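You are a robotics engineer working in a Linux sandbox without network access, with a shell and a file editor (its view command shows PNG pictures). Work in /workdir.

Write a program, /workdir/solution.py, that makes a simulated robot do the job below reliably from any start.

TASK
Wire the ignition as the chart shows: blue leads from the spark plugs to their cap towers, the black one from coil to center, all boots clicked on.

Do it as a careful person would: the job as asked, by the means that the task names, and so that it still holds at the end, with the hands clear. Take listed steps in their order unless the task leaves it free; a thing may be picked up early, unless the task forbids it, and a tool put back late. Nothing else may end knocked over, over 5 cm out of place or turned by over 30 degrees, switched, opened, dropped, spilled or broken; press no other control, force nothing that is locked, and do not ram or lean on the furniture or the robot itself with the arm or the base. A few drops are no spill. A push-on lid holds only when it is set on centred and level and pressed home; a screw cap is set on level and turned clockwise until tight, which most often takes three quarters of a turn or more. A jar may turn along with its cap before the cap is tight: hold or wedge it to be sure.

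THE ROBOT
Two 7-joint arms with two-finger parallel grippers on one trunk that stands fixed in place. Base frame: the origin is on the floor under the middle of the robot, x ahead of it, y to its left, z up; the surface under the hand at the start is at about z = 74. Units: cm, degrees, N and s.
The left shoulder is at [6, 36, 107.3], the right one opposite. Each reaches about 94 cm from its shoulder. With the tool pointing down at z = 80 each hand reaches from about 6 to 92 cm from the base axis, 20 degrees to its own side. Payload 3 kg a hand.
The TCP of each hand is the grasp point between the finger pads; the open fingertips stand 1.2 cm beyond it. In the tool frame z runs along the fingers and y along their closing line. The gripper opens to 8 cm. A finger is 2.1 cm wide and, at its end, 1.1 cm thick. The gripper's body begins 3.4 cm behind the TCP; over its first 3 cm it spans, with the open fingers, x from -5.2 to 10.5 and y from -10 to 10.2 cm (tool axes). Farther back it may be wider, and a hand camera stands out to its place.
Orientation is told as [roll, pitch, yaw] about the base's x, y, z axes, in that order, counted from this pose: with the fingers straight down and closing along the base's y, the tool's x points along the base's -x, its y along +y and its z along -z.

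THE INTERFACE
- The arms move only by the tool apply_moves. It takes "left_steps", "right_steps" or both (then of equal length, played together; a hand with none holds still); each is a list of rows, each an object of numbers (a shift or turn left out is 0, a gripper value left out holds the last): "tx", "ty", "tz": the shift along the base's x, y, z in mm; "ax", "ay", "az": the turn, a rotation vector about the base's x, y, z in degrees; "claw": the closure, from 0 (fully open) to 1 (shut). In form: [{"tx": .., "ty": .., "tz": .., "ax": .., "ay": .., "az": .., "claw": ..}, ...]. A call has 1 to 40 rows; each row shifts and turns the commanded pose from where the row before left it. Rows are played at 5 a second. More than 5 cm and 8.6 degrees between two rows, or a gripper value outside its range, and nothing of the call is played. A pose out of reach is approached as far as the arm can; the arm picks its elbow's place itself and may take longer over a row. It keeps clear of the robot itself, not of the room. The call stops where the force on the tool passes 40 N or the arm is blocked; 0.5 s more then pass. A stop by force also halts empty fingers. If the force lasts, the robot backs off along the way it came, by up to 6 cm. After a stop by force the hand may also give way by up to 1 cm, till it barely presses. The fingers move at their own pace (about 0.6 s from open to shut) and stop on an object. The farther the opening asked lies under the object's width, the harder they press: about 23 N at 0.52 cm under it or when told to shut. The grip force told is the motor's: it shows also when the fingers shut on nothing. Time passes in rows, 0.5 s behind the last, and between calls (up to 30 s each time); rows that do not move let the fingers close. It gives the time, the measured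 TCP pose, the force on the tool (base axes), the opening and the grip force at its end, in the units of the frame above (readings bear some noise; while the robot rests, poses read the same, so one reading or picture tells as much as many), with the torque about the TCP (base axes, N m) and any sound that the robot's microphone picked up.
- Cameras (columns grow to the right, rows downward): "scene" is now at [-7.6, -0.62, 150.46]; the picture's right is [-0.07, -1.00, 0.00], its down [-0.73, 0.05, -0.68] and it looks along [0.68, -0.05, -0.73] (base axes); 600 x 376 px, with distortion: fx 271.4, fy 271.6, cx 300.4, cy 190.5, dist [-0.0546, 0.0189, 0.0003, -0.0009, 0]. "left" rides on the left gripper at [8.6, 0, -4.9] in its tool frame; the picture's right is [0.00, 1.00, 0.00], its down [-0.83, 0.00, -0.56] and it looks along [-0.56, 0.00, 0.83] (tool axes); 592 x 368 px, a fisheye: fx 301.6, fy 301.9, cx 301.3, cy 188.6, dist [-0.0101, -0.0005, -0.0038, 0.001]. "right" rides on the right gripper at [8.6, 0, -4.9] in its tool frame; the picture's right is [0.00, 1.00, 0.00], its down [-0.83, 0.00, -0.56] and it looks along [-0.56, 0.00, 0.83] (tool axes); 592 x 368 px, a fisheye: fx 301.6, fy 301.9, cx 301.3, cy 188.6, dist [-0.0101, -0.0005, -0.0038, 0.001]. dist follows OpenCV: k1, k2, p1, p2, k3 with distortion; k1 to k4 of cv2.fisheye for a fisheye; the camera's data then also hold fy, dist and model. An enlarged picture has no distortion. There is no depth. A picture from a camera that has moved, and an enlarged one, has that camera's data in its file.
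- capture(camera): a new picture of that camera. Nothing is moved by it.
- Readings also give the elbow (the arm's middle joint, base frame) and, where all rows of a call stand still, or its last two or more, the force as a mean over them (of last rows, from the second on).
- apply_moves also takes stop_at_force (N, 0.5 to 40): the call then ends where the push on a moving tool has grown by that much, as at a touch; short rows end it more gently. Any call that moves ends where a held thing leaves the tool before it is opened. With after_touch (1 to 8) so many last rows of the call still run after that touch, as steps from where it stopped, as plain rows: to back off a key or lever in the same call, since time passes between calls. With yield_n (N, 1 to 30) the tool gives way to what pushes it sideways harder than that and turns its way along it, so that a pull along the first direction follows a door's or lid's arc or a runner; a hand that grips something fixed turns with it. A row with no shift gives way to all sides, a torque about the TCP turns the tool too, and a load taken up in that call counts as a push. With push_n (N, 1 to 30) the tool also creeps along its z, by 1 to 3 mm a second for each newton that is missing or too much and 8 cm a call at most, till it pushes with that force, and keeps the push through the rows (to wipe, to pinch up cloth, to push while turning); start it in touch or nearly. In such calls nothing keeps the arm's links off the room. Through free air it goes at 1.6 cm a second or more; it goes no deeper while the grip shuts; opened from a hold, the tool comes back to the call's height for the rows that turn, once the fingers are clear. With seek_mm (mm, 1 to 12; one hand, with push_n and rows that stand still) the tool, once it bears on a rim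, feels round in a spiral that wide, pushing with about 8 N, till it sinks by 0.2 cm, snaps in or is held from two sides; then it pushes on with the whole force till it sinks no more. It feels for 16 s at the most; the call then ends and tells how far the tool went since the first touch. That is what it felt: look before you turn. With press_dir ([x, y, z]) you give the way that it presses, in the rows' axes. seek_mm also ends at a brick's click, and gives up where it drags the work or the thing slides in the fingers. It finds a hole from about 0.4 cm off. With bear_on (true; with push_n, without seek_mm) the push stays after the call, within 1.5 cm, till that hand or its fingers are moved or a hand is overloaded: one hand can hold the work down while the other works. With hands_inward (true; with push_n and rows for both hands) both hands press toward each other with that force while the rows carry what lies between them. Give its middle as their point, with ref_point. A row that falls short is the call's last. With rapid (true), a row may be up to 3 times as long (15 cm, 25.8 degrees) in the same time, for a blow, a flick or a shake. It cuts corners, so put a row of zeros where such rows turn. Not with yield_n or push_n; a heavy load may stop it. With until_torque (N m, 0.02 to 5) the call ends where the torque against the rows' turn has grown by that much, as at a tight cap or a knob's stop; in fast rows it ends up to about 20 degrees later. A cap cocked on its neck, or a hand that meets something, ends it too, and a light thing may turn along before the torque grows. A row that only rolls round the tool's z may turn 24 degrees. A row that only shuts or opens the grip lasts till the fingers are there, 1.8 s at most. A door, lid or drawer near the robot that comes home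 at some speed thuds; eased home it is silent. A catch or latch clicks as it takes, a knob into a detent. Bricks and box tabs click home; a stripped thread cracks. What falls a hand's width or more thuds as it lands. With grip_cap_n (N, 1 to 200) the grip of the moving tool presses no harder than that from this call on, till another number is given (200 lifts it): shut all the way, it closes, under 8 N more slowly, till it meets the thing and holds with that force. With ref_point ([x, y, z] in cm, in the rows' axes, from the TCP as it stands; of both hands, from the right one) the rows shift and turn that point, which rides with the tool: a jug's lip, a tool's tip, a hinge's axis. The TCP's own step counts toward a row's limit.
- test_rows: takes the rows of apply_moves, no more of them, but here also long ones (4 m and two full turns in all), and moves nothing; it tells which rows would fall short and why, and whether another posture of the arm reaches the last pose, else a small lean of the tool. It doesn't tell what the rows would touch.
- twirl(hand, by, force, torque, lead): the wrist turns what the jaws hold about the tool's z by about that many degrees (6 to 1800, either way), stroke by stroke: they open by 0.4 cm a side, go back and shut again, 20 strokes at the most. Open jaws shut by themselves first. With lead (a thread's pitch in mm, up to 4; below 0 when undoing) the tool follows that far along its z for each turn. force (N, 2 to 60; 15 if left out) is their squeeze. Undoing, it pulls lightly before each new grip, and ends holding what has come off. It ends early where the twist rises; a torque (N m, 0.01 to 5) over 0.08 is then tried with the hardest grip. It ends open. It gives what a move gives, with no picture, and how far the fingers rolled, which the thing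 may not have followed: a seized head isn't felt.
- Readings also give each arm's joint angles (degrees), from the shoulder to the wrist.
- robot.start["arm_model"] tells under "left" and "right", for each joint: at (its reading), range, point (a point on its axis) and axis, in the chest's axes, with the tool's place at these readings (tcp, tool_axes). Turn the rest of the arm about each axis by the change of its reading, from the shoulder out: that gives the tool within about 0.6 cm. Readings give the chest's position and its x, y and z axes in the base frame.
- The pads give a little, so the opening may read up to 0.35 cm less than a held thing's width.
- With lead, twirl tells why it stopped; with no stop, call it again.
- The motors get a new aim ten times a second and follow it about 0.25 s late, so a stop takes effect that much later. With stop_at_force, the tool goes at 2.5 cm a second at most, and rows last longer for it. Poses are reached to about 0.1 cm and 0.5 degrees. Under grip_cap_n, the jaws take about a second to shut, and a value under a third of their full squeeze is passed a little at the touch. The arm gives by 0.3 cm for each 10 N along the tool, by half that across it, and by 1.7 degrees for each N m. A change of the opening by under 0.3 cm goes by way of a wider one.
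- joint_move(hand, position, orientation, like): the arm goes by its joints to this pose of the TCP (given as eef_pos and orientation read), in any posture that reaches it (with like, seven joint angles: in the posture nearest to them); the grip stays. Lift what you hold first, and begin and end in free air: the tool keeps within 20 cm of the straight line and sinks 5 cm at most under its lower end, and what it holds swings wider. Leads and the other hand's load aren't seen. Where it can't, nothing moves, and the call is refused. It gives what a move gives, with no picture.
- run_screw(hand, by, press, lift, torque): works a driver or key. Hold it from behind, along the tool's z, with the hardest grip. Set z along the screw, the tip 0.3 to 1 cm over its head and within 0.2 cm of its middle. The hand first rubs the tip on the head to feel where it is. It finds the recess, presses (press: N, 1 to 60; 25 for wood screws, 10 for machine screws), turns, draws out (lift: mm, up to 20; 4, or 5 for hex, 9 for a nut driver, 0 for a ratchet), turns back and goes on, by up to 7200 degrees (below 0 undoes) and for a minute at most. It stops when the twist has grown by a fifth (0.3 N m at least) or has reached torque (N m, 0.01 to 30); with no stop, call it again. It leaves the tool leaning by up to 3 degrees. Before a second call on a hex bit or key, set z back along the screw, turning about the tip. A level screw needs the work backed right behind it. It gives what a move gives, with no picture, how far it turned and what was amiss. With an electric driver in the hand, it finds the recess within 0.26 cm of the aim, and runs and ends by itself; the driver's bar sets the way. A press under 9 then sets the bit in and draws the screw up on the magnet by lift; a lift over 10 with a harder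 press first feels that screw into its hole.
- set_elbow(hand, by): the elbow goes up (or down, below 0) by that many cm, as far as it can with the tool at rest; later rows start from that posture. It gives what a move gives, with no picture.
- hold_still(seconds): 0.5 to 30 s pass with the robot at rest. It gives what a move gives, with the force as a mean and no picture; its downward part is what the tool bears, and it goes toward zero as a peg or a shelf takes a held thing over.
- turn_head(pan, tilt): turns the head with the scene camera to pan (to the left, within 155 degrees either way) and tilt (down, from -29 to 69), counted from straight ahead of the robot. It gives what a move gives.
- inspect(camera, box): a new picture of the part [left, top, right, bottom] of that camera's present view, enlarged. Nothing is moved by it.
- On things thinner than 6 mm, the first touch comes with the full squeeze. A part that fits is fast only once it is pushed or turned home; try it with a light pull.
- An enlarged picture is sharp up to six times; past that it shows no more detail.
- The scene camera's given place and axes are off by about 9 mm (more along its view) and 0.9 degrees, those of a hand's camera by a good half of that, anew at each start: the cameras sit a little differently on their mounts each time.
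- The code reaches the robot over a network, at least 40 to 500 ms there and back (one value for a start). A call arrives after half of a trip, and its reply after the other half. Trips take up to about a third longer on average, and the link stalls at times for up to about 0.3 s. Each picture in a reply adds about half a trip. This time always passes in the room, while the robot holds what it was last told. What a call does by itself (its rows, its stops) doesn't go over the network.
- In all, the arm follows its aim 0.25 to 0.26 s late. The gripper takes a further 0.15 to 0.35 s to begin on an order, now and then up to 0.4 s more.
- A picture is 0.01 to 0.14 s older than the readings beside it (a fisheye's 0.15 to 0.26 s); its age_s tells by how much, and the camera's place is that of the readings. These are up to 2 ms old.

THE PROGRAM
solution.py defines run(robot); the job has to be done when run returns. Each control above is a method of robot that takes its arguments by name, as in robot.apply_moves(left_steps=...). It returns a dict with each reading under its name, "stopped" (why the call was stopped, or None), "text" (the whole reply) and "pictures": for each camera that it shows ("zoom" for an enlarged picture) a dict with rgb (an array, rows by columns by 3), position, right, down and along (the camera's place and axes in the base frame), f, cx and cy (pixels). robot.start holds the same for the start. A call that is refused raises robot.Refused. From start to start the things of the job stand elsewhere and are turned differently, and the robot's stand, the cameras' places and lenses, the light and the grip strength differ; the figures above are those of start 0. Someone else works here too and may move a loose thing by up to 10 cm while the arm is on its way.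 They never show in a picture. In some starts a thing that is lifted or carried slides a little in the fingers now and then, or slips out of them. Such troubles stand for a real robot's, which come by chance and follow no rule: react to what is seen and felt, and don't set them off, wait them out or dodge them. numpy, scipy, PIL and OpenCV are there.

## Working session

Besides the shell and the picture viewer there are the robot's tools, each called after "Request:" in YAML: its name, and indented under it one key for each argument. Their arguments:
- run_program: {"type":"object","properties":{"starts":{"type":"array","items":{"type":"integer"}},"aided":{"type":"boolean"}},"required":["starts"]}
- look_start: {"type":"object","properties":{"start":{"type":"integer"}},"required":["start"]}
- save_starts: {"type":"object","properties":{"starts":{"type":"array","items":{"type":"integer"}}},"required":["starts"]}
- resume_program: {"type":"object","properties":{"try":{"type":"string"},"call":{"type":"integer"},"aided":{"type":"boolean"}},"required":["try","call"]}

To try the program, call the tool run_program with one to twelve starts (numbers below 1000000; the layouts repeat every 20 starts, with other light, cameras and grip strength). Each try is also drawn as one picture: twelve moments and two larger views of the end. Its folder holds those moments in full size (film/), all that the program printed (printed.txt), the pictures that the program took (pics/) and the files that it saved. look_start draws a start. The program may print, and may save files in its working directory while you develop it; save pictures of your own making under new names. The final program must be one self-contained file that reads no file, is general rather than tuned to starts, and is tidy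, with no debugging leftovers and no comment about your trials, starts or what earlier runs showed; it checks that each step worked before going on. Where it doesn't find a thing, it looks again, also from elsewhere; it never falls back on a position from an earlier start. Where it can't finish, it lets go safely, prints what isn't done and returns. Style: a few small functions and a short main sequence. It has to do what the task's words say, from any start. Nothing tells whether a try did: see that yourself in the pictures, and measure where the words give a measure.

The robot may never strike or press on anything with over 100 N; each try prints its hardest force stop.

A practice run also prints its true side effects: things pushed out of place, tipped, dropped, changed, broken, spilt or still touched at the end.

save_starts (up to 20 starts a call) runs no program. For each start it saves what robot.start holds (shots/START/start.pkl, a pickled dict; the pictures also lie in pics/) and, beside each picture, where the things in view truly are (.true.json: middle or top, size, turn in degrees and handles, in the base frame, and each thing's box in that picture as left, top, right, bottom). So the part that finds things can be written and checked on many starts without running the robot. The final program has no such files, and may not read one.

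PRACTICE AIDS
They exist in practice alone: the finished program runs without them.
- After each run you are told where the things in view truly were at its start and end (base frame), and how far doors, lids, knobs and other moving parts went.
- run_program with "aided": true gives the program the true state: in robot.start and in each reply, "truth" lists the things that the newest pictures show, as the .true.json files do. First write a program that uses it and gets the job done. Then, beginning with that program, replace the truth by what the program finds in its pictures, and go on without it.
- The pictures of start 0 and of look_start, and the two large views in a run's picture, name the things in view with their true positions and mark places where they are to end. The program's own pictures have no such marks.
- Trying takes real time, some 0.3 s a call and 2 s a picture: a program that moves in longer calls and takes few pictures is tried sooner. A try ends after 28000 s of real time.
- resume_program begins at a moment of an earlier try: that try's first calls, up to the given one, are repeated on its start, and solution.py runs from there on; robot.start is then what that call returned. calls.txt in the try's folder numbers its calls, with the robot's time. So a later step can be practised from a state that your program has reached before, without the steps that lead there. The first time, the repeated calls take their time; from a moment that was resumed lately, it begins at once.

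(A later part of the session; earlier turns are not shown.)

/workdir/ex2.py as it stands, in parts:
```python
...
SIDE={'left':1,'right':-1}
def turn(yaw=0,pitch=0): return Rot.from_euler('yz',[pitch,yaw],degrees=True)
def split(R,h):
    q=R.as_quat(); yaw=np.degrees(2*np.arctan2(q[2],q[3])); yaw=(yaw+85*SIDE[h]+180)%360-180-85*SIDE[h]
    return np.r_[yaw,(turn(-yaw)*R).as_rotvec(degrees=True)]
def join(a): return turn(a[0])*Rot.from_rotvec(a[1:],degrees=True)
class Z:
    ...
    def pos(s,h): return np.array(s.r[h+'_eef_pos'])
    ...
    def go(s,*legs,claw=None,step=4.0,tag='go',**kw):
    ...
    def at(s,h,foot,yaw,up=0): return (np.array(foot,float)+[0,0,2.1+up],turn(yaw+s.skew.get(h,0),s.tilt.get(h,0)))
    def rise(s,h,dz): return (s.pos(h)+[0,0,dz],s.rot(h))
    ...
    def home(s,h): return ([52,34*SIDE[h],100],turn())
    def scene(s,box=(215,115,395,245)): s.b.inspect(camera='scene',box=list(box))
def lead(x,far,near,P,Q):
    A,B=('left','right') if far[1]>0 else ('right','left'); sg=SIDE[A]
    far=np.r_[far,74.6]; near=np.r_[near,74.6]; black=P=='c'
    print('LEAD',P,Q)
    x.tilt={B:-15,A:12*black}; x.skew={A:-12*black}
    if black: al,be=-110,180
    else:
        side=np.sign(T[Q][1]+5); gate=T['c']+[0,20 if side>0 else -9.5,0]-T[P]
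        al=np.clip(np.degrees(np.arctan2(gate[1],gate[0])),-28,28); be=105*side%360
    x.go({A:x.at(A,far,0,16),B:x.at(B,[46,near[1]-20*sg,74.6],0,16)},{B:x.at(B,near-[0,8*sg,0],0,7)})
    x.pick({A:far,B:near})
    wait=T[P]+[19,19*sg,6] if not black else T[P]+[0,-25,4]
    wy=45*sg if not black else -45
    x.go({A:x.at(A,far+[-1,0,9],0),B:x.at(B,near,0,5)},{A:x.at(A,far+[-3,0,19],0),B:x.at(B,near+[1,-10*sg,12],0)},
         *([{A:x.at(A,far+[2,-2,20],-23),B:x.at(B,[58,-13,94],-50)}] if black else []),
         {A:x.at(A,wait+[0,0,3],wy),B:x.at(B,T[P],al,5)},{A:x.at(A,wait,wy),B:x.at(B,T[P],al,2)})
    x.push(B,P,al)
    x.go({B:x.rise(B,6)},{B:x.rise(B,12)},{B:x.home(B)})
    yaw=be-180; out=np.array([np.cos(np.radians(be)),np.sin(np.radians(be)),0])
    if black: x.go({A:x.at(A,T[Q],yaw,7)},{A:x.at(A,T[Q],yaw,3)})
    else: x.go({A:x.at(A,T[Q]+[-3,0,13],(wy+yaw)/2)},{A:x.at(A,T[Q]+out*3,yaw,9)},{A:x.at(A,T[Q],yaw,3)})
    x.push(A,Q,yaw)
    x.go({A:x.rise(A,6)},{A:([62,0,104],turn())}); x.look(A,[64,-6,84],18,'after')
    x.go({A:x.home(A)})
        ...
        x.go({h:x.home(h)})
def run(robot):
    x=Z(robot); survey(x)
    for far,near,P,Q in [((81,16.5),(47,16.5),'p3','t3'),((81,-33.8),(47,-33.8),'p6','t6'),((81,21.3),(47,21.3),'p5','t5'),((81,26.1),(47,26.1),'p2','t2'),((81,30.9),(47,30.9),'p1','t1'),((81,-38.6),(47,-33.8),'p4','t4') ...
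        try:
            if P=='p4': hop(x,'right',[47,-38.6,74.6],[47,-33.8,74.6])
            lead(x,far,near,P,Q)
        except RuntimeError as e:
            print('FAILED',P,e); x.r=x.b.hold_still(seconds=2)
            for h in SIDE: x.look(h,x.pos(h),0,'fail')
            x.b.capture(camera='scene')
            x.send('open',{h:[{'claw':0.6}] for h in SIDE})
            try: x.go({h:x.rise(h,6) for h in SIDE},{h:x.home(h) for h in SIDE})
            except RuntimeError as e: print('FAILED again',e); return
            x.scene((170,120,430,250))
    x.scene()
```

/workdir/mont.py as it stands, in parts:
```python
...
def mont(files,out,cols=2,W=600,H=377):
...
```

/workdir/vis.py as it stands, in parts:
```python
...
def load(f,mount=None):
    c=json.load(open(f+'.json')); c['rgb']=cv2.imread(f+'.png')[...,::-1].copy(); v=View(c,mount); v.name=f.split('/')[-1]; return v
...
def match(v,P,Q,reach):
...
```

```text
push 264.9 [('right', [46.95, -33.86, 76.7], [0.6, 0.5, 1.2], 1.72, [-51, 30, 42, 146, -63, 22, 48])] []
LEAD p4 t4
grip 280.3 [('right', [81.01, -38.66, 76.59], [0.6, 0.3, 0.1], 1.78, [-28, 69, 41, 67, -46, 58, 17]), ('left', [47.06, -33.89, 76.65], [0.1, 0.8, -0.3], 1.72, [61, 73, 1, 46, -18, 53, 72])] []
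push 289.5 [('left', [55.53, -7.29, 82.2], [-5.7, 4.3, 13.6], 1.72, [34, 35, 6, 112, -20, 18, 30])] ['heard: snap']
push 304.4 [('right', [65.19, -7.39, 87.36], [0.5, 0.1, 0.1], 1.74, [-23, 54, 60, 98, -53, 61, -19])] ['heard: snap']
LEAD c coil
grip 322.7 [('right', [75.99, -29.01, 76.76], [-0.3, 0.6, 0.0], 1.77, [-23, 67, 42, 71, -39, 68, 34]), ('left', [47.01, -29.0, 76.62], [0.4, 0.6, -0.8], 1.72, [50, 61, 12, 70, -34, 44, 80])] []
go 326.5 [('left', [49.22, -18.21, 89.46], [0.5, 0.9, 0.4], 1.72, [38, 34, 16, 100, -31, 40, 68]), ('right', [73.6, -29.28, 95.82], [-0.2, 0.5, 0.2], 0.0, [-30, 48, 51, 79, -30, 79, 36])] ['stopped in row 9 (right hand): the held thing left the tool; the commanded pose is now the measured one']
FAILED c stopped in row 9 (right hand): the held thing left the tool; the commanded pose is now the measured one
open 330.7 [('left', [49.08, -18.32, 89.42], [0.6, 0.3, 0.4], 3.23, [38, 34, 16, 100, -31, 40, 68]), ('right', [73.59, -29.32, 95.8], [-0.8, 1.1, 0.1], 3.22, [-30, 48, 51, 79, -30, 79, 36])] ['heard: thud']

start 10: the program ran to its end; ended at 348 s after 245 calls; force stops 0; side effects: none; picture: runs/011_start10/film.png
truly, at the start (base frame, cm): blue spark lead middle [64.0, 16.5, 75.6]; blue lead boot middle [80.4, 16.5, 76.3], turned -180.0 degrees; blue lead boot middle [47.6, 16.5, 76.3], turned 0.0 degrees; blue spark lead middle [64.0, 21.3, 75.6]; blue lead boot middle [80.4, 21.3, 76.3], turned -180.0 degrees; blue lead boot middle [47.6, 21.3, 76.3], turned 0.0 degrees; blue spark lead middle [64.0, 26.1, 75.6]; blue lead boot middle [80.4, 26.1, 76.3], turned -180.0 degrees; blue lead boot middle [47.6, 26.1, 76.3], turned 0.0 degrees; blue spark lead middle [64.0, 30.9, 75.6]; blue lead boot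 middle [80.4, 30.9, 76.3], turned -180.0 degrees; blue lead boot middle [47.6, 30.9, 76.3], turned 0.0 degrees; blue spark lead middle [64.0, -33.8, 75.6]; blue lead boot middle [80.4, -33.8, 76.3], turned -180.0 degrees; blue lead boot middle [47.6, -33.8, 76.3], turned 0.0 degrees; blue spark lead middle [64.0, -38.6, 75.6]
truly, at the end (base frame, cm): blue spark lead middle [67.6, 3.8, 82.5]; blue lead boot middle [73.8, -1.9, 87.2], turned 93.0 degrees; blue lead boot middle [56.1, -2.3, 81.9], turned 29.0 degrees; blue spark lead middle [64.0, -0.6, 82.0]; blue lead boot middle [69.3, 0.6, 87.1], turned 105.0 degrees; blue lead boot middle [56.1, -11.5, 81.9], turned 30.0 degrees; blue spark lead middle [63.5, -9.8, 83.9]; blue lead boot middle [69.3, -10.6, 87.1], turned -106.0 degrees; blue lead boot middle [56.0, 1.6, 82.0], turned -28.0 degrees; blue spark lead middle [64.6, 8.1, 83.1]; blue lead boot middle [65.0, -1.9, 87.1], turned 103.0 degrees; blue lead boot middle [56.0, 6.8, 81.9], turned 28.0 degrees; blue spark lead middle [68.5, -15.2, 81.7]; blue lead boot middle [73.8, -8.1, 87.1], turned -94.0 degrees; blue lead boot middle [56.1, -16.5, 81.9], turned 7.0 degrees; blue spark lead middle [63.3, -14.7, 83.6]
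, -0.6], 1.77, [33, 63, 34, 77, -59, 50, 90])] []
    held left [-0.68  0.01 -0.29] 179.0 1 1.72
    held right [ 0.63  0.08 -0.37] 0.0 2 1.75
    hover right [ 0.62  0.06 -0.29] -28.0 2 1.75
push 189.2 [('right', [55.51, 1.89, 82.23], [0.7, 0.0, 0.8], 1.75, [7, 38, 33, 111, -56, 42, 107])] ['heard: snap']
    hover left [-0.63 -0.   -0.35] -106.0 0 1.72
push 201.0 [('left', [69.52, -9.95, 87.42], [-5.6, 6.7, 16.0], 1.72, [42, 59, -11, 55, 10, 66, 106])] ['heard: snap']
LEAD p1 t1
grip 218.8 [('left', [81.04, 30.79, 76.65], [0.3, 0.5, -0.7], 1.74, [11, 61, -10, 68, 11, 51, -1]), ('right', [47.09, 30.87, 76.69], [0.2, 0.2, 0.2], 1.74, [41, 70, 33, 61, -55, 55, 85])] []
    held left [-0.67  0.06 -0.33] 178.0 1 1.74
    held right [ 0.59  0.   -0.28] 0.0 1 1.74
    hover right [ 0.57  0.05 -0.38] 28.0 0 1.74
push 227.5 [('right', [55.54, 6.54, 82.3], [1.2, -2.5, 1.2], 1.73, [1, 44, 40, 109, -61, 31, 53])] ['heard: snap']
    hover left [-0.62  0.04 -0.35] 103.0 1 1.74
push 241.3 [('left', [65.21, -2.53, 87.42], [-3.0, 1.3, 0.9], 1.74, [31, 40, 2, 87, -1, 51, -41])] ['heard: snap']
grip 255.2 [('right', [46.97, -38.67, 76.73], [0.4, -1.6, -0.6], 1.72, [-58, 30, 43, 145, -63, 23, 42])] []
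push 259.4 [('right', [47.03, -33.75, 78.15], [0.9, -0.1, 0.0], 1.64, [-54, 28, 46, 147, -60, 23, 47])] []
LEAD p4 t4
grip 273.5 [('right', [81.07, -38.62, 76.67], [-0.6, 0.2, 0.6], 1.78, [-27, 69, 41, 66, -46, 58, 17]), ('left', [47.0, -33.87, 76.83], [-0.1, -0.8, 1.4], 1.76, [60, 72, 2, 47, -18, 53, 71])] []
push 282.3 [('left', [55.45, -7.29, 82.38], [-0.8, 2.1, 0.2], 1.75, [34, 35, 6, 112, -21, 18, 31])] ['heard: snap']
push 295.2 [('right', [65.16, -7.52, 87.76], [2.0, 2.9, -0.2], 1.73, [-24, 54, 61, 98, -53, 61, -19])] []
NO SNAP t4
push 302.6 [('right', [65.21, -7.36, 87.43], [0.5, 0.3, 1.2], 1.71, [-22, 53, 59, 97, -53, 62, -19])] ['the right tool went since the first touch: [0.04, 0.14, -0.35]', 'heard: snap', 'stopped in row 5 (right hand): it sank and bears again, or is held from two sides; the commanded pose is now the measured one']
LEAD c coil
grip 319.4 [('right', [76.0, -28.95, 76.7], [0.7, 0.3, 0.3], 1.87, [-22, 68, 43, 69, -40, 69, 34]), ('left', [46.98, -28.94, 76.68], [-0.5, 0.8, 0.1], 1.74, [50, 61, 12, 71, -34, 44, 80])] []
push 329.8 [('left', [69.49, -5.03, 89.24], [-1.8, 1.2, 9.8], 1.74, [0, 57, 45, 74, -26, 57, -69])] ['heard: snap']
push 342.3 [('right', [70.5, -19.5, 88.03], [0.6, -0.9, -0.1], 1.86, [-24, 52, 50, 87, -34, 69, 44])] ['heard: snap']

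start 11: the program ran to its end; ended at 356 s after 241 calls; force stops 0; side effects: none; picture: runs/011_start11/film.png
truly, at the start (base frame, cm): blue spark lead middle [64.0, 16.5, 75.6]; blue lead boot middle [80.4, 16.5, 76.3], turned -180.0 degrees; blue lead boot middle [47.6, 16.5, 76.3], turned 0.0 degrees; blue spark lead middle [64.0, 21.3, 75.6]; blue lead boot middle [80.4, 21.3, 76.3], turned -180.0 degrees; blue lead boot middle [47.6, 21.3, 76.3], turned 0.0 degrees; blue spark lead middle [64.0, 26.1, 75.6]; blue lead boot middle [80.4, 26.1, 76.3], turned -180.0 degrees; blue lead boot middle [47.6, 26.1, 76.3], turned 0.0 degrees; blue spark lead middle [64.0, 30.9, 75.6]; blue lead boot middle [80.4, 30.9, 76.3], turned -180.0 degrees; blue lead boot middle [47.6, 30.9, 76.3], turned 0.0 degrees; blue spark lead middle [64.0, -33.8, 75.6]; blue lead boot middle [80.4, -33.8, 76.3], turned -180.0 degrees; blue lead boot middle [47.6, -33.8, 76.3], turned 0.0 degrees; blue spark lead middle [64.0, -38.6, 75.6]
truly, at the end (base frame, cm): blue spark lead middle [67.5, 3.8, 82.5]; blue lead boot middle [73.8, -1.9, 87.1], turned 95.0 degrees; blue lead boot middle [56.1, -2.3, 81.9], turned 28.0 degrees; blue spark lead middle [63.9, -0.5, 82.0]; blue lead boot middle [69.3, 0.6, 87.1], turned 106.0 degrees; blue lead boot middle [56.1, -11.5, 81.9], turned 33.0 degrees; blue spark lead middle [63.6, -9.6, 83.1]; blue lead boot middle [69.3, -10.6, 87.1], turned -106.0 degrees; blue lead boot middle [56.0, 1.6, 82.0], turned -28.0 degrees; blue spark lead middle [64.5, 8.1, 83.2]; blue lead boot middle [65.0, -1.9, 87.1], turned 105.0 degrees; blue lead boot middle [56.0, 6.8, 81.9], turned 28.0 degrees; blue spark lead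 middle [68.4, -15.2, 81.7]; blue lead boot middle [73.8, -8.1, 87.1], turned -95.0 degrees; blue lead boot middle [56.1, -16.4, 81.9], turned 9.0 degrees; blue spark lead middle [63.3, -14.5, 83.3]
   hover left [-0.7  -0.06 -0.43] 106.0 1 1.74
push 161.2 [('left', [69.53, -0.03, 87.54], [-5.2, 4.7, 1.0], 1.74, [21, 45, 10, 79, -9, 55, -40])] ['heard: snap']
LEAD p2 t2
grip 181.8 [('left', [81.0, 26.06, 76.63], [-1.0, 0.7, 0.0], 1.7, [12, 62, -7, 66, 7, 51, 4]), ('right', [47.02, 26.1, 76.7], [0.0, 0.1, -0.2], 1.7, [32, 64, 36, 77, -61, 51, 90])] []
    held left [-0.63  0.05 -0.3 ] 179.0 0 1.7
    held right [ 0.57 -0.01 -0.43] 0.0 0 1.7
    hover right [ 0.59  0.01 -0.43] -28.0 1 1.7
push 191.1 [('right', [55.51, 1.89, 82.32], [-1.4, -0.7, 1.8], 1.7, [4, 39, 36, 110, -57, 43, 107])] ['heard: snap']
    hover left [-0.59  0.02 -0.3 ] -106.0 1 1.7
push 203.3 [('left', [69.48, -10.02, 87.45], [-8.4, 7.4, 15.0], 1.7, [43, 60, -13, 54, 13, 66, 106])] ['heard: snap']
LEAD p1 t1
grip 224.6 [('left', [80.99, 30.87, 76.69], [-0.2, 0.2, -0.4], 1.72, [12, 61, -12, 68, 13, 51, -2]), ('right', [46.93, 30.91, 76.76], [1.5, 0.4, 0.2], 1.7, [40, 70, 34, 61, -56, 55, 86])] []
    held left [-0.65  0.01 -0.37] 180.0 1 1.72
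    held right [ 0.75  0.04 -0.45] -1.0 1 1.7
    hover right [ 0.7  -0.03 -0.43] 28.0 1 1.7
push 233.9 [('right', [55.42, 6.48, 82.34], [-4.3, -3.8, 2.6], 1.7, [0, 45, 42, 109, -63, 33, 54])] ['heard: snap']
    hover left [-0.65 -0.   -0.38] 105.0 1 1.72
push 247.8 [('left', [65.16, -2.49, 87.44], [-3.4, 0.6, 15.7], 1.72, [32, 40, 0, 88, -1, 50, -41])] ['heard: snap']
grip 262.6 [('right', [46.97, -38.61, 76.74], [0.6, -0.8, 2.4], 1.72, [-61, 32, 45, 145, -66, 25, 43])] []
push 267.3 [('right', [47.1, -33.85, 78.43], [0.2, -0.3, -0.9], 1.62, [-58, 29, 49, 147, -62, 25, 47])] []
LEAD p4 t4
grip 280.7 [('right', [80.97, -38.6, 76.67], [1.7, -0.1, -0.2], 1.77, [-29, 70, 43, 67, -48, 59, 17]), ('left', [47.03, -33.68, 76.6], [0.2, 0.3, 0.0], 1.79, [62, 72, 0, 49, -16, 52, 71])] []
push 290.1 [('left', [55.52, -7.32, 82.14], [-4.3, 7.7, 14.0], 1.75, [36, 35, 3, 112, -18, 17, 29])] ['heard: snap']
push 304.4 [('right', [65.19, -7.44, 87.44], [-0.1, -0.3, 17.9], 1.77, [-24, 55, 61, 98, -55, 61, -18])] ['heard: snap']
LEAD c coil
grip 325.5 [('right', [76.01, -29.11, 76.73], [-0.8, -0.2, 0.0], 1.82, [-23, 68, 43, 70, -40, 69, 34]), ('left', [46.98, -28.97, 76.73], [0.2, 0.2, 2.8], 1.72, [51, 61, 10, 71, -32, 44, 79])] []
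push 336.9 [('left', [69.48, -5.0, 89.34], [-3.8, 2.3, 15.6], 1.72, [1, 56, 42, 73, -22, 57, -70])] ['heard: snap']
push 349.6 [('right', [70.61, -19.54, 88.1], [-5.5, -4.0, 14.1], 1.82, [-25, 53, 51, 86, -35, 70, 44])] ['heard: snap']
```

```bash
cd /workdir; for d in runs/011_start*; do echo == $d; grep -E "^LEAD|FAILED|NO SNAP|thud|pop|out of reach" $d/printed.txt | grep -B1 -E "FAILED|NO SNAP|thud|pop|out of reach" | grep -v "^--" | sed -E 's/\[\(.*\)\]//' | cut -c1-200; done; python - <<'E'
import glob,re
for f in sorted(glob.glob('runs/01[01]_start*/printed.txt')):
    last={}; out=[]
    for l in open(f):
        m=re.match(r'\s+(held|hover) (\w+) \[(.*)\] (\S+) (\S+) (\S+)',l)
        if m:
            v=[float(a) for a in m[3].split()]
            if m[1]=='held': last[m[2]]=v
            elif m[2] in last:
                d=[round(a-b,2) for a,b in zip(v,last[m[2]])]
                if max(map(abs,d))>0.18: out.append((m[2],d,m[5]))
    print(f,out)
E
```

```text
== runs/011_start10
LEAD p3 t3
NO SNAP p3
LEAD p4 t4
NO SNAP t4
== runs/011_start11
== runs/011_start2
LEAD p3 t3
NO SNAP p3
LEAD p5 t5
FAILED p5 stopped in row 3 (right hand): the force on the tool passed its limit at 45 N (the readings are from after the stop); the commanded pose is now the measured one
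LEAD p2 t2
NO SNAP p2
== runs/011_start3
LEAD p6 t6
FAILED p6 stopped in row 7 (right hand): the held thing left the tool; the commanded pose is now the measured one
open 120.9  ['heard: thud']
LEAD p5 t5
FAILED p5 stopped in row 7 (right hand): the held thing left the tool; the commanded pose is now the measured one
open 148.3  ['heard: thud']
== runs/011_start4
LEAD p2 t2
NO SNAP t2
== runs/011_start5
== runs/011_start6
== runs/011_start7
LEAD p4 t4
FAILED p4 stopped in row 7 (right hand): the held thing left the tool; the commanded pose is now the measured one
open 296.7  ['heard: thud']
== runs/011_start8
== runs/011_start9
LEAD c coil
FAILED c stopped in row 9 (right hand): the held thing left the tool; the commanded pose is now the measured one
open 330.7  ['heard: thud']
runs/010_start1/printed.txt []
runs/011_start10/printed.txt [('left', [0.03, 0.04, -0.21], '7')]
runs/011_start11/printed.txt []
runs/011_start2/printed.txt []
runs/011_start3/printed.txt [('right', [0.0, 0.1, -0.62], '9')]
runs/011_start4/printed.txt [('left', [0.21, -0.02, -0.05], '0'), ('left', [0.21, -0.04, -0.1], '3')]
runs/011_start5/printed.txt [('left', [0.15, -0.07, -0.27], '5')]
runs/011_start6/printed.txt []
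runs/011_start7/printed.txt []
runs/011_start8/printed.txt [('left', [0.0, -0.11, -0.2], '0'), ('left', [0.06, 0.0, -0.25], '1')]
runs/011_start9/printed.txt [('right', [0.01, -0.03, -0.32], '3'), ('left', [0.0, 0.01, -0.26], '3')]
```

```bash
cd /workdir && cat > logs.py <<'E'
import json,glob,numpy as np
def entries(d):
    L=json.load(open(d+'/log.json')); k=0
    for f in [f for f in sorted(glob.glob(d+'/pics/*.json')) if 'true' not in f][3:]:
        c=json.load(open(f))
        if k<len(L) and np.allclose(c['position'],L[k]['eye'],atol=0.02): L[k]['file']=f[:-5]; k+=1
    return L
E
grep -B6 -A2 "FAILED" runs/011_start2/printed.txt | cut -c1-420; grep -B1 -A3 "NO SNAP" runs/011_start2/printed.txt runs/011_start10/printed.txt -h| cut -c1-260; python - <<'E'
from logs import *; from mont import mont
sel=[]
for s in (2,3,7,9):
    d=f'runs/011_start{s}'; L=entries(d); P=sorted(glob.glob(d+'/pics/*.png'))
    for e in L:
        if e['tag']=='fail' and e['hand']=='left':
            i=P.index(e['file']+'.png'); sel+=[P[i],P[i+1],P[i+3]]
            print(s,e['pos'],[(t['centre'],t['yaw'],t.get('tilt')) for t in e['truth']][:0])
mont(sel,'v/a.png',3,520,326)
E
```

```text
push 122.9 [('left', [55.45, -16.53, 82.28], [-0.4, 1.1, 0.0], 1.71, [43, 45, 5, 90, -27, 38, 76])] ['heard: snap']
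    hover right [-0.74 -0.03 -0.38] -104.0 0 1.73
push 137.4 [('right', [73.88, -7.41, 87.52], [-4.5, 2.0, 15.9], 1.73, [3, 49, 26, 77, -23, 57, -40])] ['heard: snap']
LEAD p5 t5
grip 159.1 [('left', [81.03, 21.37, 76.63], [0.0, -0.2, 0.3], 1.75, [12, 63, -2, 63, 1, 52, 10]), ('right', [46.95, 21.31, 75.94], [0.0, 4.3, 0.3], 3.17, [38, 53, 20, 89, -48, 39, 88])] []
go 160.5 [('left', [81.0, 21.46, 78.31], [-0.1, -0.6, -0.6], 1.75, [12, 61, -2, 64, 1, 53, 10]), ('right', [46.94, 21.32, 75.96], [0.5, 5.0, -0.5], 3.17, [38, 53, 20, 89, -48, 40, 88])] ['stopped in row 3 (right hand): the force on the tool passed its limit at 45 N (the readings are from after the stop); the commanded pose is now the measured one']
FAILED p5 stopped in row 3 (right hand): the force on the tool passed its limit at 45 N (the readings are from after the stop); the commanded pose is now the measured one
LEAD p2 t2
grip 184.7 [('left', [81.06, 26.05, 76.67], [-0.7, 0.2, 0.4], 1.72, [8, 61, -2, 67, 2, 50, 6]), ('right', [47.0, 26.06, 76.67], [0.9, -0.2, 0.3], 1.73, [37, 60, 27, 78, -52, 47, 88])] []
push 72.3 [('right', [55.48, -2.74, 82.14], [-5.7, -3.8, 10.6], 1.76, [12, 30, 17, 124, -37, 13, 34])] []
NO SNAP p3
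    hover right [ 0.8  -0.04  0.06] 29.0 4 1.76
push 77.0 [('right', [55.42, -2.76, 81.74], [1.0, 0.5, -0.1], 1.76, [15, 30, 14, 125, -40, 10, 37])] ['the right tool went since the first touch: [-0.06, -0.03, -0.4]', 'heard: snap', 'stopped in row 5 (right hand): it sank and bears again, or is held from two
    hover left [-0.61 -0.02 -0.28] 107.0 0 1.73
--
push 194.7 [('right', [55.53, 1.87, 83.1], [-3.2, -2.9, -1.1], 1.73, [15, 34, 25, 111, -46, 39, 101])] []
NO SNAP p2
    hover right [ 0.63  0.03 -0.3 ] -27.0 2 1.73
push 199.3 [('right', [55.5, 1.88, 82.22], [0.9, -0.5, 0.4], 1.73, [16, 35, 23, 112, -49, 36, 103])] ['the right tool went since the first touch: [-0.06, -0.01, -0.59]', 'heard: snap', 'stopped in row 5 (right hand): it sank and bears again, or is held from tw
    hover left [-0.71  0.01 -0.36] -106.0 1 1.72
--
push 64.9 [('right', [55.52, -2.71, 81.83], [-7.2, -0.8, 7.7], 1.79, [13, 30, 17, 124, -37, 13, 33])] []
NO SNAP p3
    hover right [ 0.66 -0.    0.27] 29.0 1 1.79
push 67.2 [('right', [55.47, -2.72, 81.63], [-0.1, -0.6, 0.5], 1.79, [15, 30, 14, 124, -39, 11, 36])] ['the right tool went since the first touch: [-0.03, 0.0, -0.18]', 'heard: snap', 'stopped in row 5 (right hand): it sank and bears again, or is held from two
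    hover left [-0.78  0.01 -0.5 ] 105.0 7 1.73
--
push 295.2 [('right', [65.16, -7.52, 87.76], [2.0, 2.9, -0.2], 1.73, [-24, 54, 61, 98, -53, 61, -19])] []
NO SNAP t4
push 302.6 [('right', [65.21, -7.36, 87.43], [0.5, 0.3, 1.2], 1.71, [-22, 53, 59, 97, -53, 62, -19])] ['the right tool went since the first touch: [0.04, 0.14, -0.35]', 'heard: snap', 'stopped in row 5 (right hand): it sank and bears again, or is held from two
LEAD c coil
grip 319.4 [('right', [76.0, -28.95, 76.7], [0.7, 0.3, 0.3], 1.87, [-22, 68, 43, 69, -40, 69, 34]), ('left', [46.98, -28.94, 76.68], [-0.5, 0.8, 0.1], 1.74, [50, 61, 12, 71, -34, 44, 80])] []
2 [81.0, 21.4, 78.33] []
3 [47.79, -25.63, 87.51] []
3 [78.44, 21.34, 93.93] []
7 [47.78, -25.59, 87.62] []
9 [49.08, -18.32, 89.42] []
```

View /workdir/v/a.png

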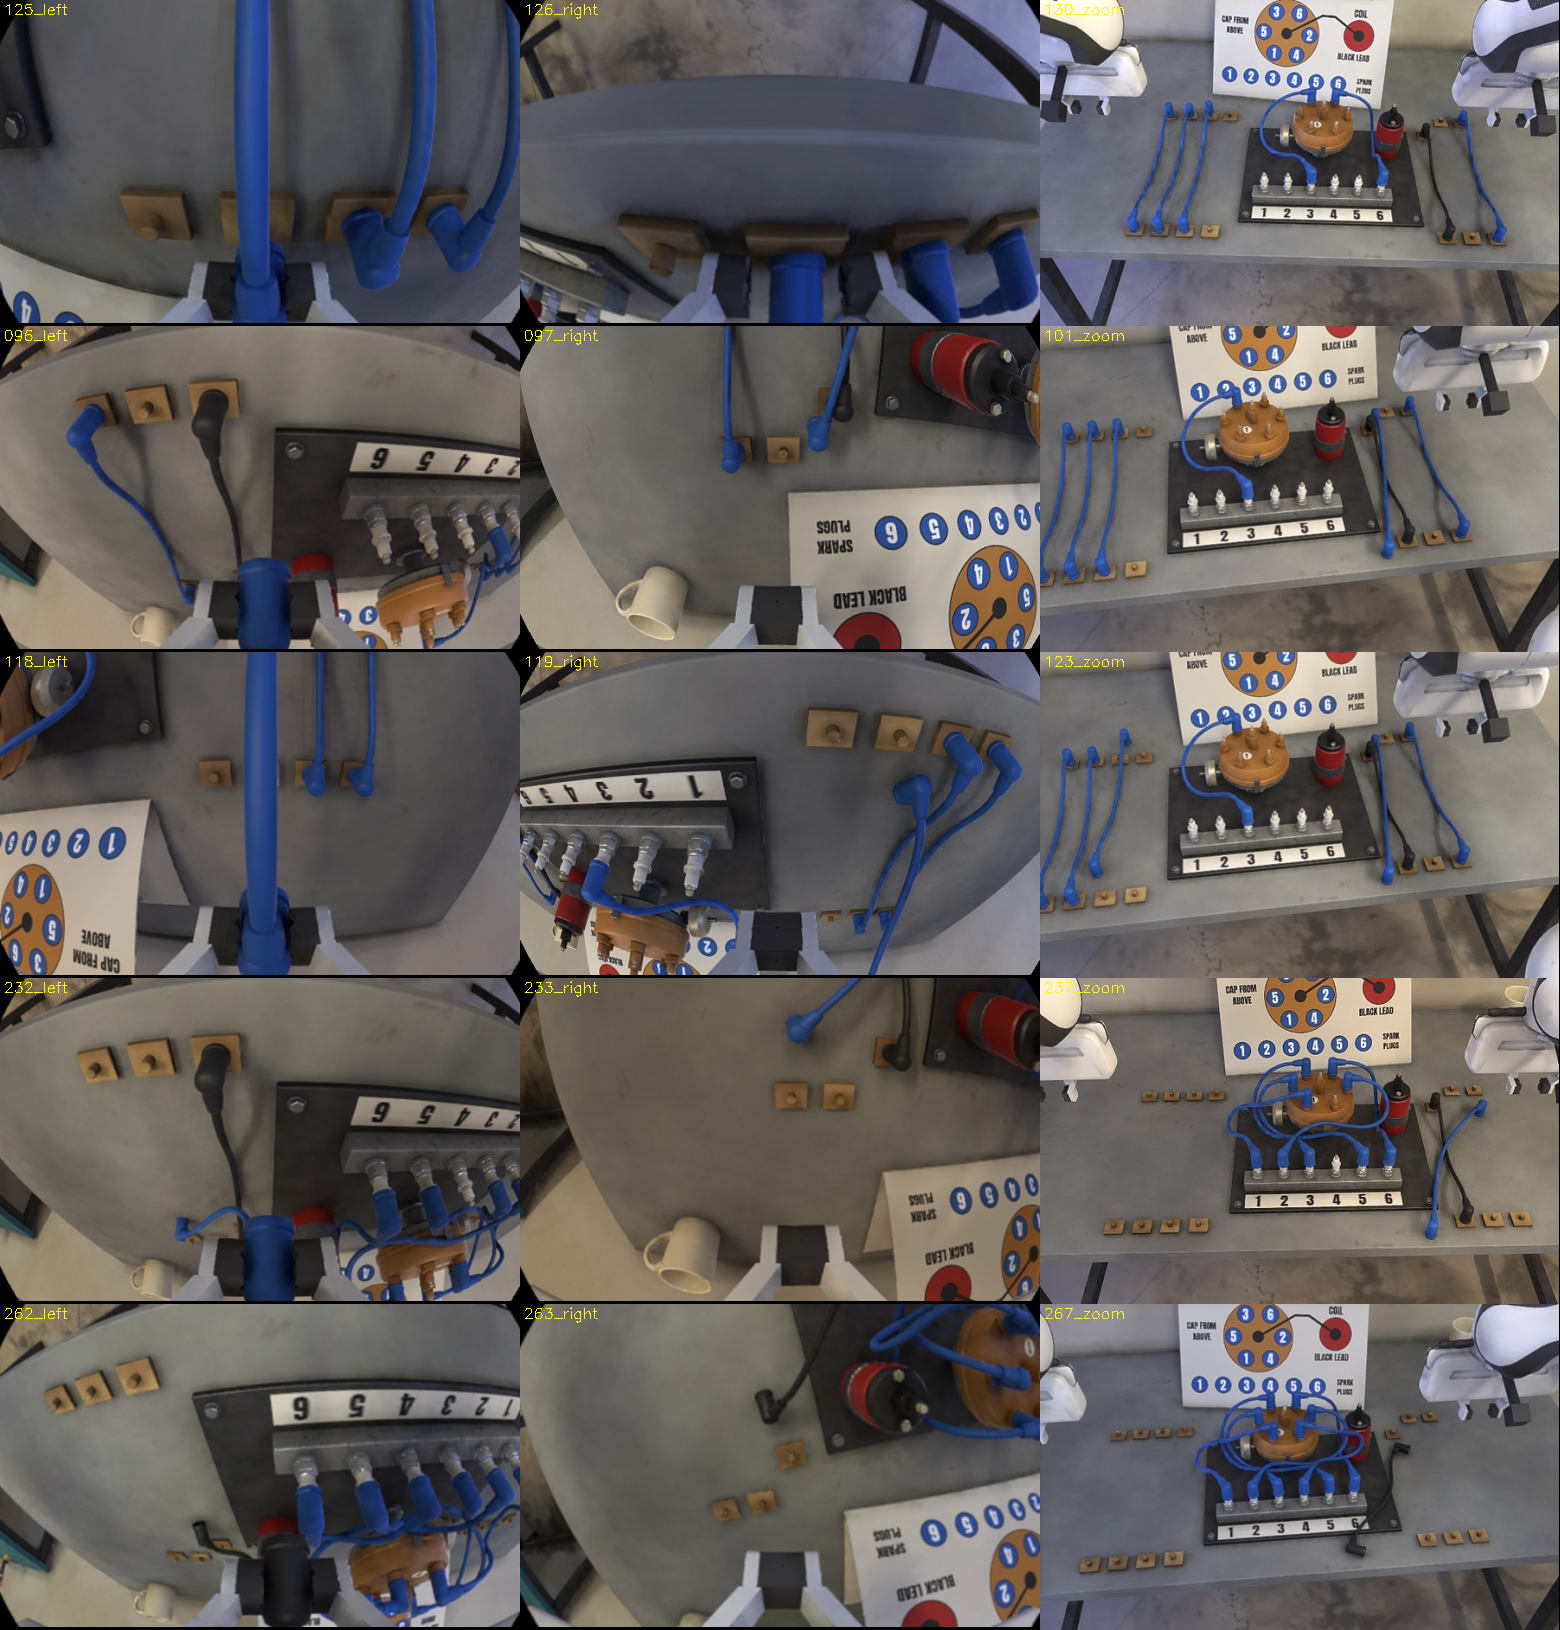

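```bash
cd /workdir && head -12 runs/011_start2/printed.txt | cut -c1-230; head -10 runs/011_start10/printed.txt | cut -c1-230; cat > solution.py <<'E'
exec(open('/workdir/exhead2.py').read()) if False else None
E
python - <<'E'
s=open('/workdir/ex2.py').read(); head=s[:s.index('def lead(')]; open('/workdir/exhead2.py','w').write(head)
open('/workdir/solution.py','w').write(head+'''
def run(robot):
    x=Z(robot); h='right'; x.tilt={h:-15}
    x.go({'left':([50,45,104],turn())})
    x.go({h:x.at(h,[46,0,74.6],0,16)},claw=0.6); x.r=robot.hold_still(seconds=1)
    cmd=x.pos(h); out=[]
    def mv(d,n,pad=0):
        nonlocal cmd
        d=np.array(d,float); cmd=cmd+d; t=x.r['time']
        x.r=robot.apply_moves(right_steps=[dict(tx=d[0]*10/n,ty=d[1]*10/n,tz=d[2]*10/n)]*n+[{}]*pad); a=x.pos(h)-cmd; t=x.r['time']-t; o=x.r[h+'_orientation']
        x.r=robot.hold_still(seconds=0.5); print(d,n,pad,round(t,1),a,x.pos(h)-cmd,o,x.r[h+'_orientation'])
    for k in range(2):
        mv([1,20,-3],6); mv([0,0,-6],5); mv([0,0,0],1); mv([0,0,.1],1); mv([0,0,6],2); mv([0,0,-6],5,2); mv([0,0,6],2,2); mv([-1,-20,3],6,2)
    print(x.r['text'])
''')
E
```

```text
LEAD p3 t3
grip 62.1 [('left', [80.97, 16.46, 76.59], [0.3, 0.0, 0.6], 1.73, [14, 67, 0, 57, 0, 56, 14]), ('right', [46.93, 16.44, 76.18], [0.8, -0.4, 0.6], 1.76, [41, 45, 11, 101, -42, 30, 86])] []
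    held left [-0.57 -0.07 -0.23] -179.0 0 1.73
    held right [0.7  0.01 0.17] 1.0 1 1.76
    hover right [0.73 0.01 0.17] 29.0 1 1.76
push 72.3 [('right', [55.48, -2.74, 82.14], [-5.7, -3.8, 10.6], 1.76, [12, 30, 17, 124, -37, 13, 34])] []
NO SNAP p3
    hover right [ 0.8  -0.04  0.06] 29.0 4 1.76
push 77.0 [('right', [55.42, -2.76, 81.74], [1.0, 0.5, -0.1], 1.76, [15, 30, 14, 125, -40, 10, 37])] ['the right tool went since the first touch: [-0.06, -0.03, -0.4]', 'heard: snap', 'stopped in row 5 (right hand): it sank and be
    hover left [-0.61 -0.02 -0.28] 107.0 0 1.73
push 90.7 [('left', [73.84, -2.51, 87.37], [-7.6, 10.6, 12.6], 1.73, [22, 58, 13, 57, -11, 65, -40])] ['heard: snap']
LEAD p6 t6
LEAD p3 t3
grip 55.8 [('left', [81.13, 16.5, 76.67], [-0.1, -0.4, -0.8], 1.73, [15, 67, 0, 55, 1, 56, 14]), ('right', [46.89, 16.5, 76.06], [-0.1, -0.3, -0.2], 1.79, [41, 46, 11, 101, -42, 30, 86])] []
    held left [-0.81 -0.03 -0.29] -179.0 0 1.73
    held right [0.59 0.   0.28] 1.0 1 1.79
    hover right [ 0.65 -0.03  0.27] 29.0 1 1.79
push 64.9 [('right', [55.52, -2.71, 81.83], [-7.2, -0.8, 7.7], 1.79, [13, 30, 17, 124, -37, 13, 33])] []
NO SNAP p3
    hover right [ 0.66 -0.    0.27] 29.0 1 1.79
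push 67.2 [('right', [55.47, -2.72, 81.63], [-0.1, -0.6, 0.5], 1.79, [15, 30, 14, 124, -39, 11, 36])] ['the right tool went since the first touch: [-0.03, 0.0, -0.18]', 'heard: snap', 'stopped in row 5 (right hand): it sank and be
    hover left [-0.78  0.01 -0.5 ] 105.0 7 1.73
```

Request:
run_program:
  starts: [2]

```text
start 2: the program ran to its end; ended at 52 s after 35 calls; force stops 0; side effects: none; picture: runs/012_start2/film.png
truly, at the start (base frame, cm): blue spark lead middle [64.0, 16.5, 75.6]; blue lead boot middle [80.4, 16.5, 76.3], turned 180.0 degrees; blue lead boot middle [47.6, 16.5, 76.3], turned 0.0 degrees; blue spark lead middle [64.0, 21.3, 75.6]; blue lead boot middle [80.4, 21.3, 76.3], turned 180.0 degrees; blue lead boot middle [47.6, 21.3, 76.3], turned 0.0 degrees; blue spark lead middle [64.0, 26.1, 75.6]; blue lead boot middle [80.4, 26.1, 76.3], turned 180.0 degrees; blue lead boot middle [47.6, 26.1, 76.3], turned 0.0 degrees; blue spark lead middle [64.0, 30.9, 75.6]; blue lead boot middle [80.4, 30.9, 76.3], turned 180.0 degrees; blue lead boot middle [47.6, 30.9, 76.3], turned 0.0 degrees; blue spark lead middle [64.0, -33.8, 75.6]; blue lead boot middle [80.4, -33.8, 76.3], turned 180.0 degrees; blue lead boot middle [47.6, -33.8, 76.3], turned 0.0 degrees; blue spark lead middle [64.0, -38.6, 75.6]
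truly, at the end (base frame, cm): blue spark lead middle [64.0, 16.5, 75.6]; blue lead boot middle [80.4, 16.5, 76.3], turned 180.0 degrees; blue lead boot middle [47.6, 16.5, 76.3], turned 0.0 degrees; blue spark lead middle [64.0, 21.3, 75.6]; blue lead boot middle [80.4, 21.3, 76.3], turned 180.0 degrees; blue lead boot middle [47.6, 21.3, 76.3], turned 0.0 degrees; blue spark lead middle [64.0, 26.1, 75.6]; blue lead boot middle [80.4, 26.1, 76.3], turned 180.0 degrees; blue lead boot middle [47.6, 26.1, 76.3], turned 0.0 degrees; blue spark lead middle [64.0, 30.9, 75.6]; blue lead boot middle [80.4, 30.9, 76.3], turned 180.0 degrees; blue lead boot middle [47.6, 30.9, 76.3], turned 0.0 degrees; blue spark lead middle [64.0, -33.8, 75.6]; blue lead boot middle [80.4, -33.8, 76.3], turned 180.0 degrees; blue lead boot middle [47.6, -33.8, 76.3], turned 0.0 degrees; blue spark lead middle [64.0, -38.6, 75.6]
[ 1. 20. -3.] 6 0 2.0 [-0.13 -0.04 -0.33] [-0.12 -0.02 -0.33] [0.0, -14.9, -0.1] [0.2, -15.0, -0.1]
[ 0.  0. -6.] 5 0 1.7 [-0.18 -0.17 -0.22] [-0.17 -0.19 -0.23] [0.2, -15.0, -0.1] [0.2, -15.0, -0.1]
[0. 0. 0.] 1 0 0.9 [-0.17 -0.19 -0.24] [-0.17 -0.19 -0.23] [0.2, -15.0, -0.1] [0.2, -15.0, -0.1]
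[0.  0.  0.1] 1 0 0.9 [-0.26 -0.17 -0.23] [-0.25 -0.17 -0.24] [0.2, -15.0, -0.1] [0.2, -15.0, -0.1]
[0. 0. 6.] 2 0 1.1 [-0.25 -0.25 -0.09] [-0.27 -0.26 -0.05] [0.2, -14.9, -0.1] [0.2, -15.0, -0.1]
[ 0.  0. -6.] 5 2 2.1 [-0.25 -0.23 -0.14] [-0.24 -0.23 -0.12] [0.2, -15.0, -0.1] [0.2, -15.0, -0.1]
[0. 0. 6.] 2 2 1.6 [-0.09 -0.14 -0.13] [-0.09 -0.13 -0.14] [0.2, -15.0, -0.1] [0.2, -15.0, -0.1]
[ -1. -20.   3.] 6 2 2.4 [-0.31 -0.35 -0.06] [-0.31 -0.34 -0.06] [0.3, -15.0, -0.1] [0.2, -15.0, -0.1]
[ 1. 20. -3.] 6 0 1.9 [-0.35 -0.2  -0.12] [-0.35 -0.23 -0.1 ] [0.0, -14.9, -0.1] [0.2, -15.0, -0.1]
[ 0.  0. -6.] 5 0 1.8 [-0.22 -0.29 -0.17] [-0.23 -0.29 -0.14] [0.2, -15.0, -0.1] [0.2, -15.0, -0.1]
[0. 0. 0.] 1 0 1.0 [-0.24 -0.29 -0.14] [-0.24 -0.29 -0.14] [0.2, -15.0, -0.1] [0.2, -15.0, -0.1]
[0.  0.  0.1] 1 0 0.9 [-0.23 -0.29 -0.24] [-0.24 -0.29 -0.24] [0.2, -15.0, -0.1] [0.2, -15.0, -0.1]
[0. 0. 6.] 2 0 1.1 [-0.08 -0.39 -0.07] [-0.09 -0.39 -0.09] [0.2, -14.9, -0.1] [0.2, -15.0, -0.1]
[ 0.  0. -6.] 5 2 2.1 [-0.19 -0.17 -0.22] [-0.19 -0.18 -0.21] [0.2, -14.9, -0.1] [0.2, -15.0, -0.1]
[0. 0. 6.] 2 2 1.5 [-0.15 -0.13 -0.05] [-0.15 -0.13 -0.06] [0.2, -15.0, -0.1] [0.2, -15.0, -0.1]
[ -1. -20.   3.] 6 2 2.3 [-0.46 -0.07 -0.23] [-0.45 -0.07 -0.25] [-0.1, -15.0, 0.1] [-0.1, -15.0, 0.1]
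time: 51.5
left_eef_pos: [49.94, 45.0, 103.96]
left_orientation: [0.0, 0.0, 0.0]
left_ft_force: [-0.5, 0.0, 0.3]
left_mean force: [0.08, -0.01, -0.08]
left_torque: [-0.01, -0.01, 0.02]
left_grip_width: 8.02
left_grip_force: 0.0
left_joint angles: [-4.3, -14.9, -7.1, 139.9, -2.2, 55.0, -9.9]
left_elbow: [5.71, 36.94, 139.86]
right_eef_pos: [45.8, 0.05, 92.85]
right_orientation: [-0.1, -15.0, 0.1]
right_ft_force: [0.6, -0.6, 0.8]
right_mean force: [-0.27, 0.06, -0.23]
right_torque: [0.0, -0.01, -0.03]
right_grip_width: 3.25
right_grip_force: 0.1
right_joint angles: [20.1, 7.6, 22.6, 136.0, -28.0, 28.6, 65.8]
right_elbow: [15.71, -28.59, 137.75]
chest position: [0.01, 0.0, 107.3]
chest axes: [[1.0, 0.0, 0.0], [0.0, 1.0, 0.0], [0.0, 0.0, 1.0]]
head pan, tilt: [0.7, 47.3]
```

```bash
cd /workdir && python - <<'E'
head=open('/workdir/exhead2.py').read()
open('/workdir/solution.py','w').write(head+'''
def run(robot):
    x=Z(robot); A,B='left','right'; x.tilt={B:-15}
    x.go({h:x.home(h) for h in SIDE})
    for y in (16.5,21.3,16.5,21.3,16.5,21.3):
        feet={A:np.array([81,y,74.6]),B:np.array([47,y,74.6])}
        x.go({A:x.at(A,feet[A],0,16),B:x.at(B,[46,y-20,74.6],0,16)},{B:x.at(B,feet[B]-[0,8,0],0,7)})
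        x.go({h:x.at(h,f,0,6) for h,f in feet.items()},claw=0.6); x.r=robot.hold_still(seconds=.5)
        o=[]
        def note(): o.append(' '.join(str(x.pos(h)-feet[h]-[0,0,2.1]) for h in feet)+str(x.r[B+'_ft_force'][2])+' t%.1f'%x.r['time'])
        x.go({h:x.at(h,f,0) for h,f in feet.items()},step=1.5); note()
        if y>20: x.r=robot.hold_still(seconds=.5); note()
        x.go({h:x.at(h,f,0) for h,f in feet.items()}); note()
        x.r=robot.hold_still(seconds=.5); note()
        print(' | '.join(o))
        x.go({h:x.rise(h,8) for h in feet})
''')
E
```

```text
(no output)
```

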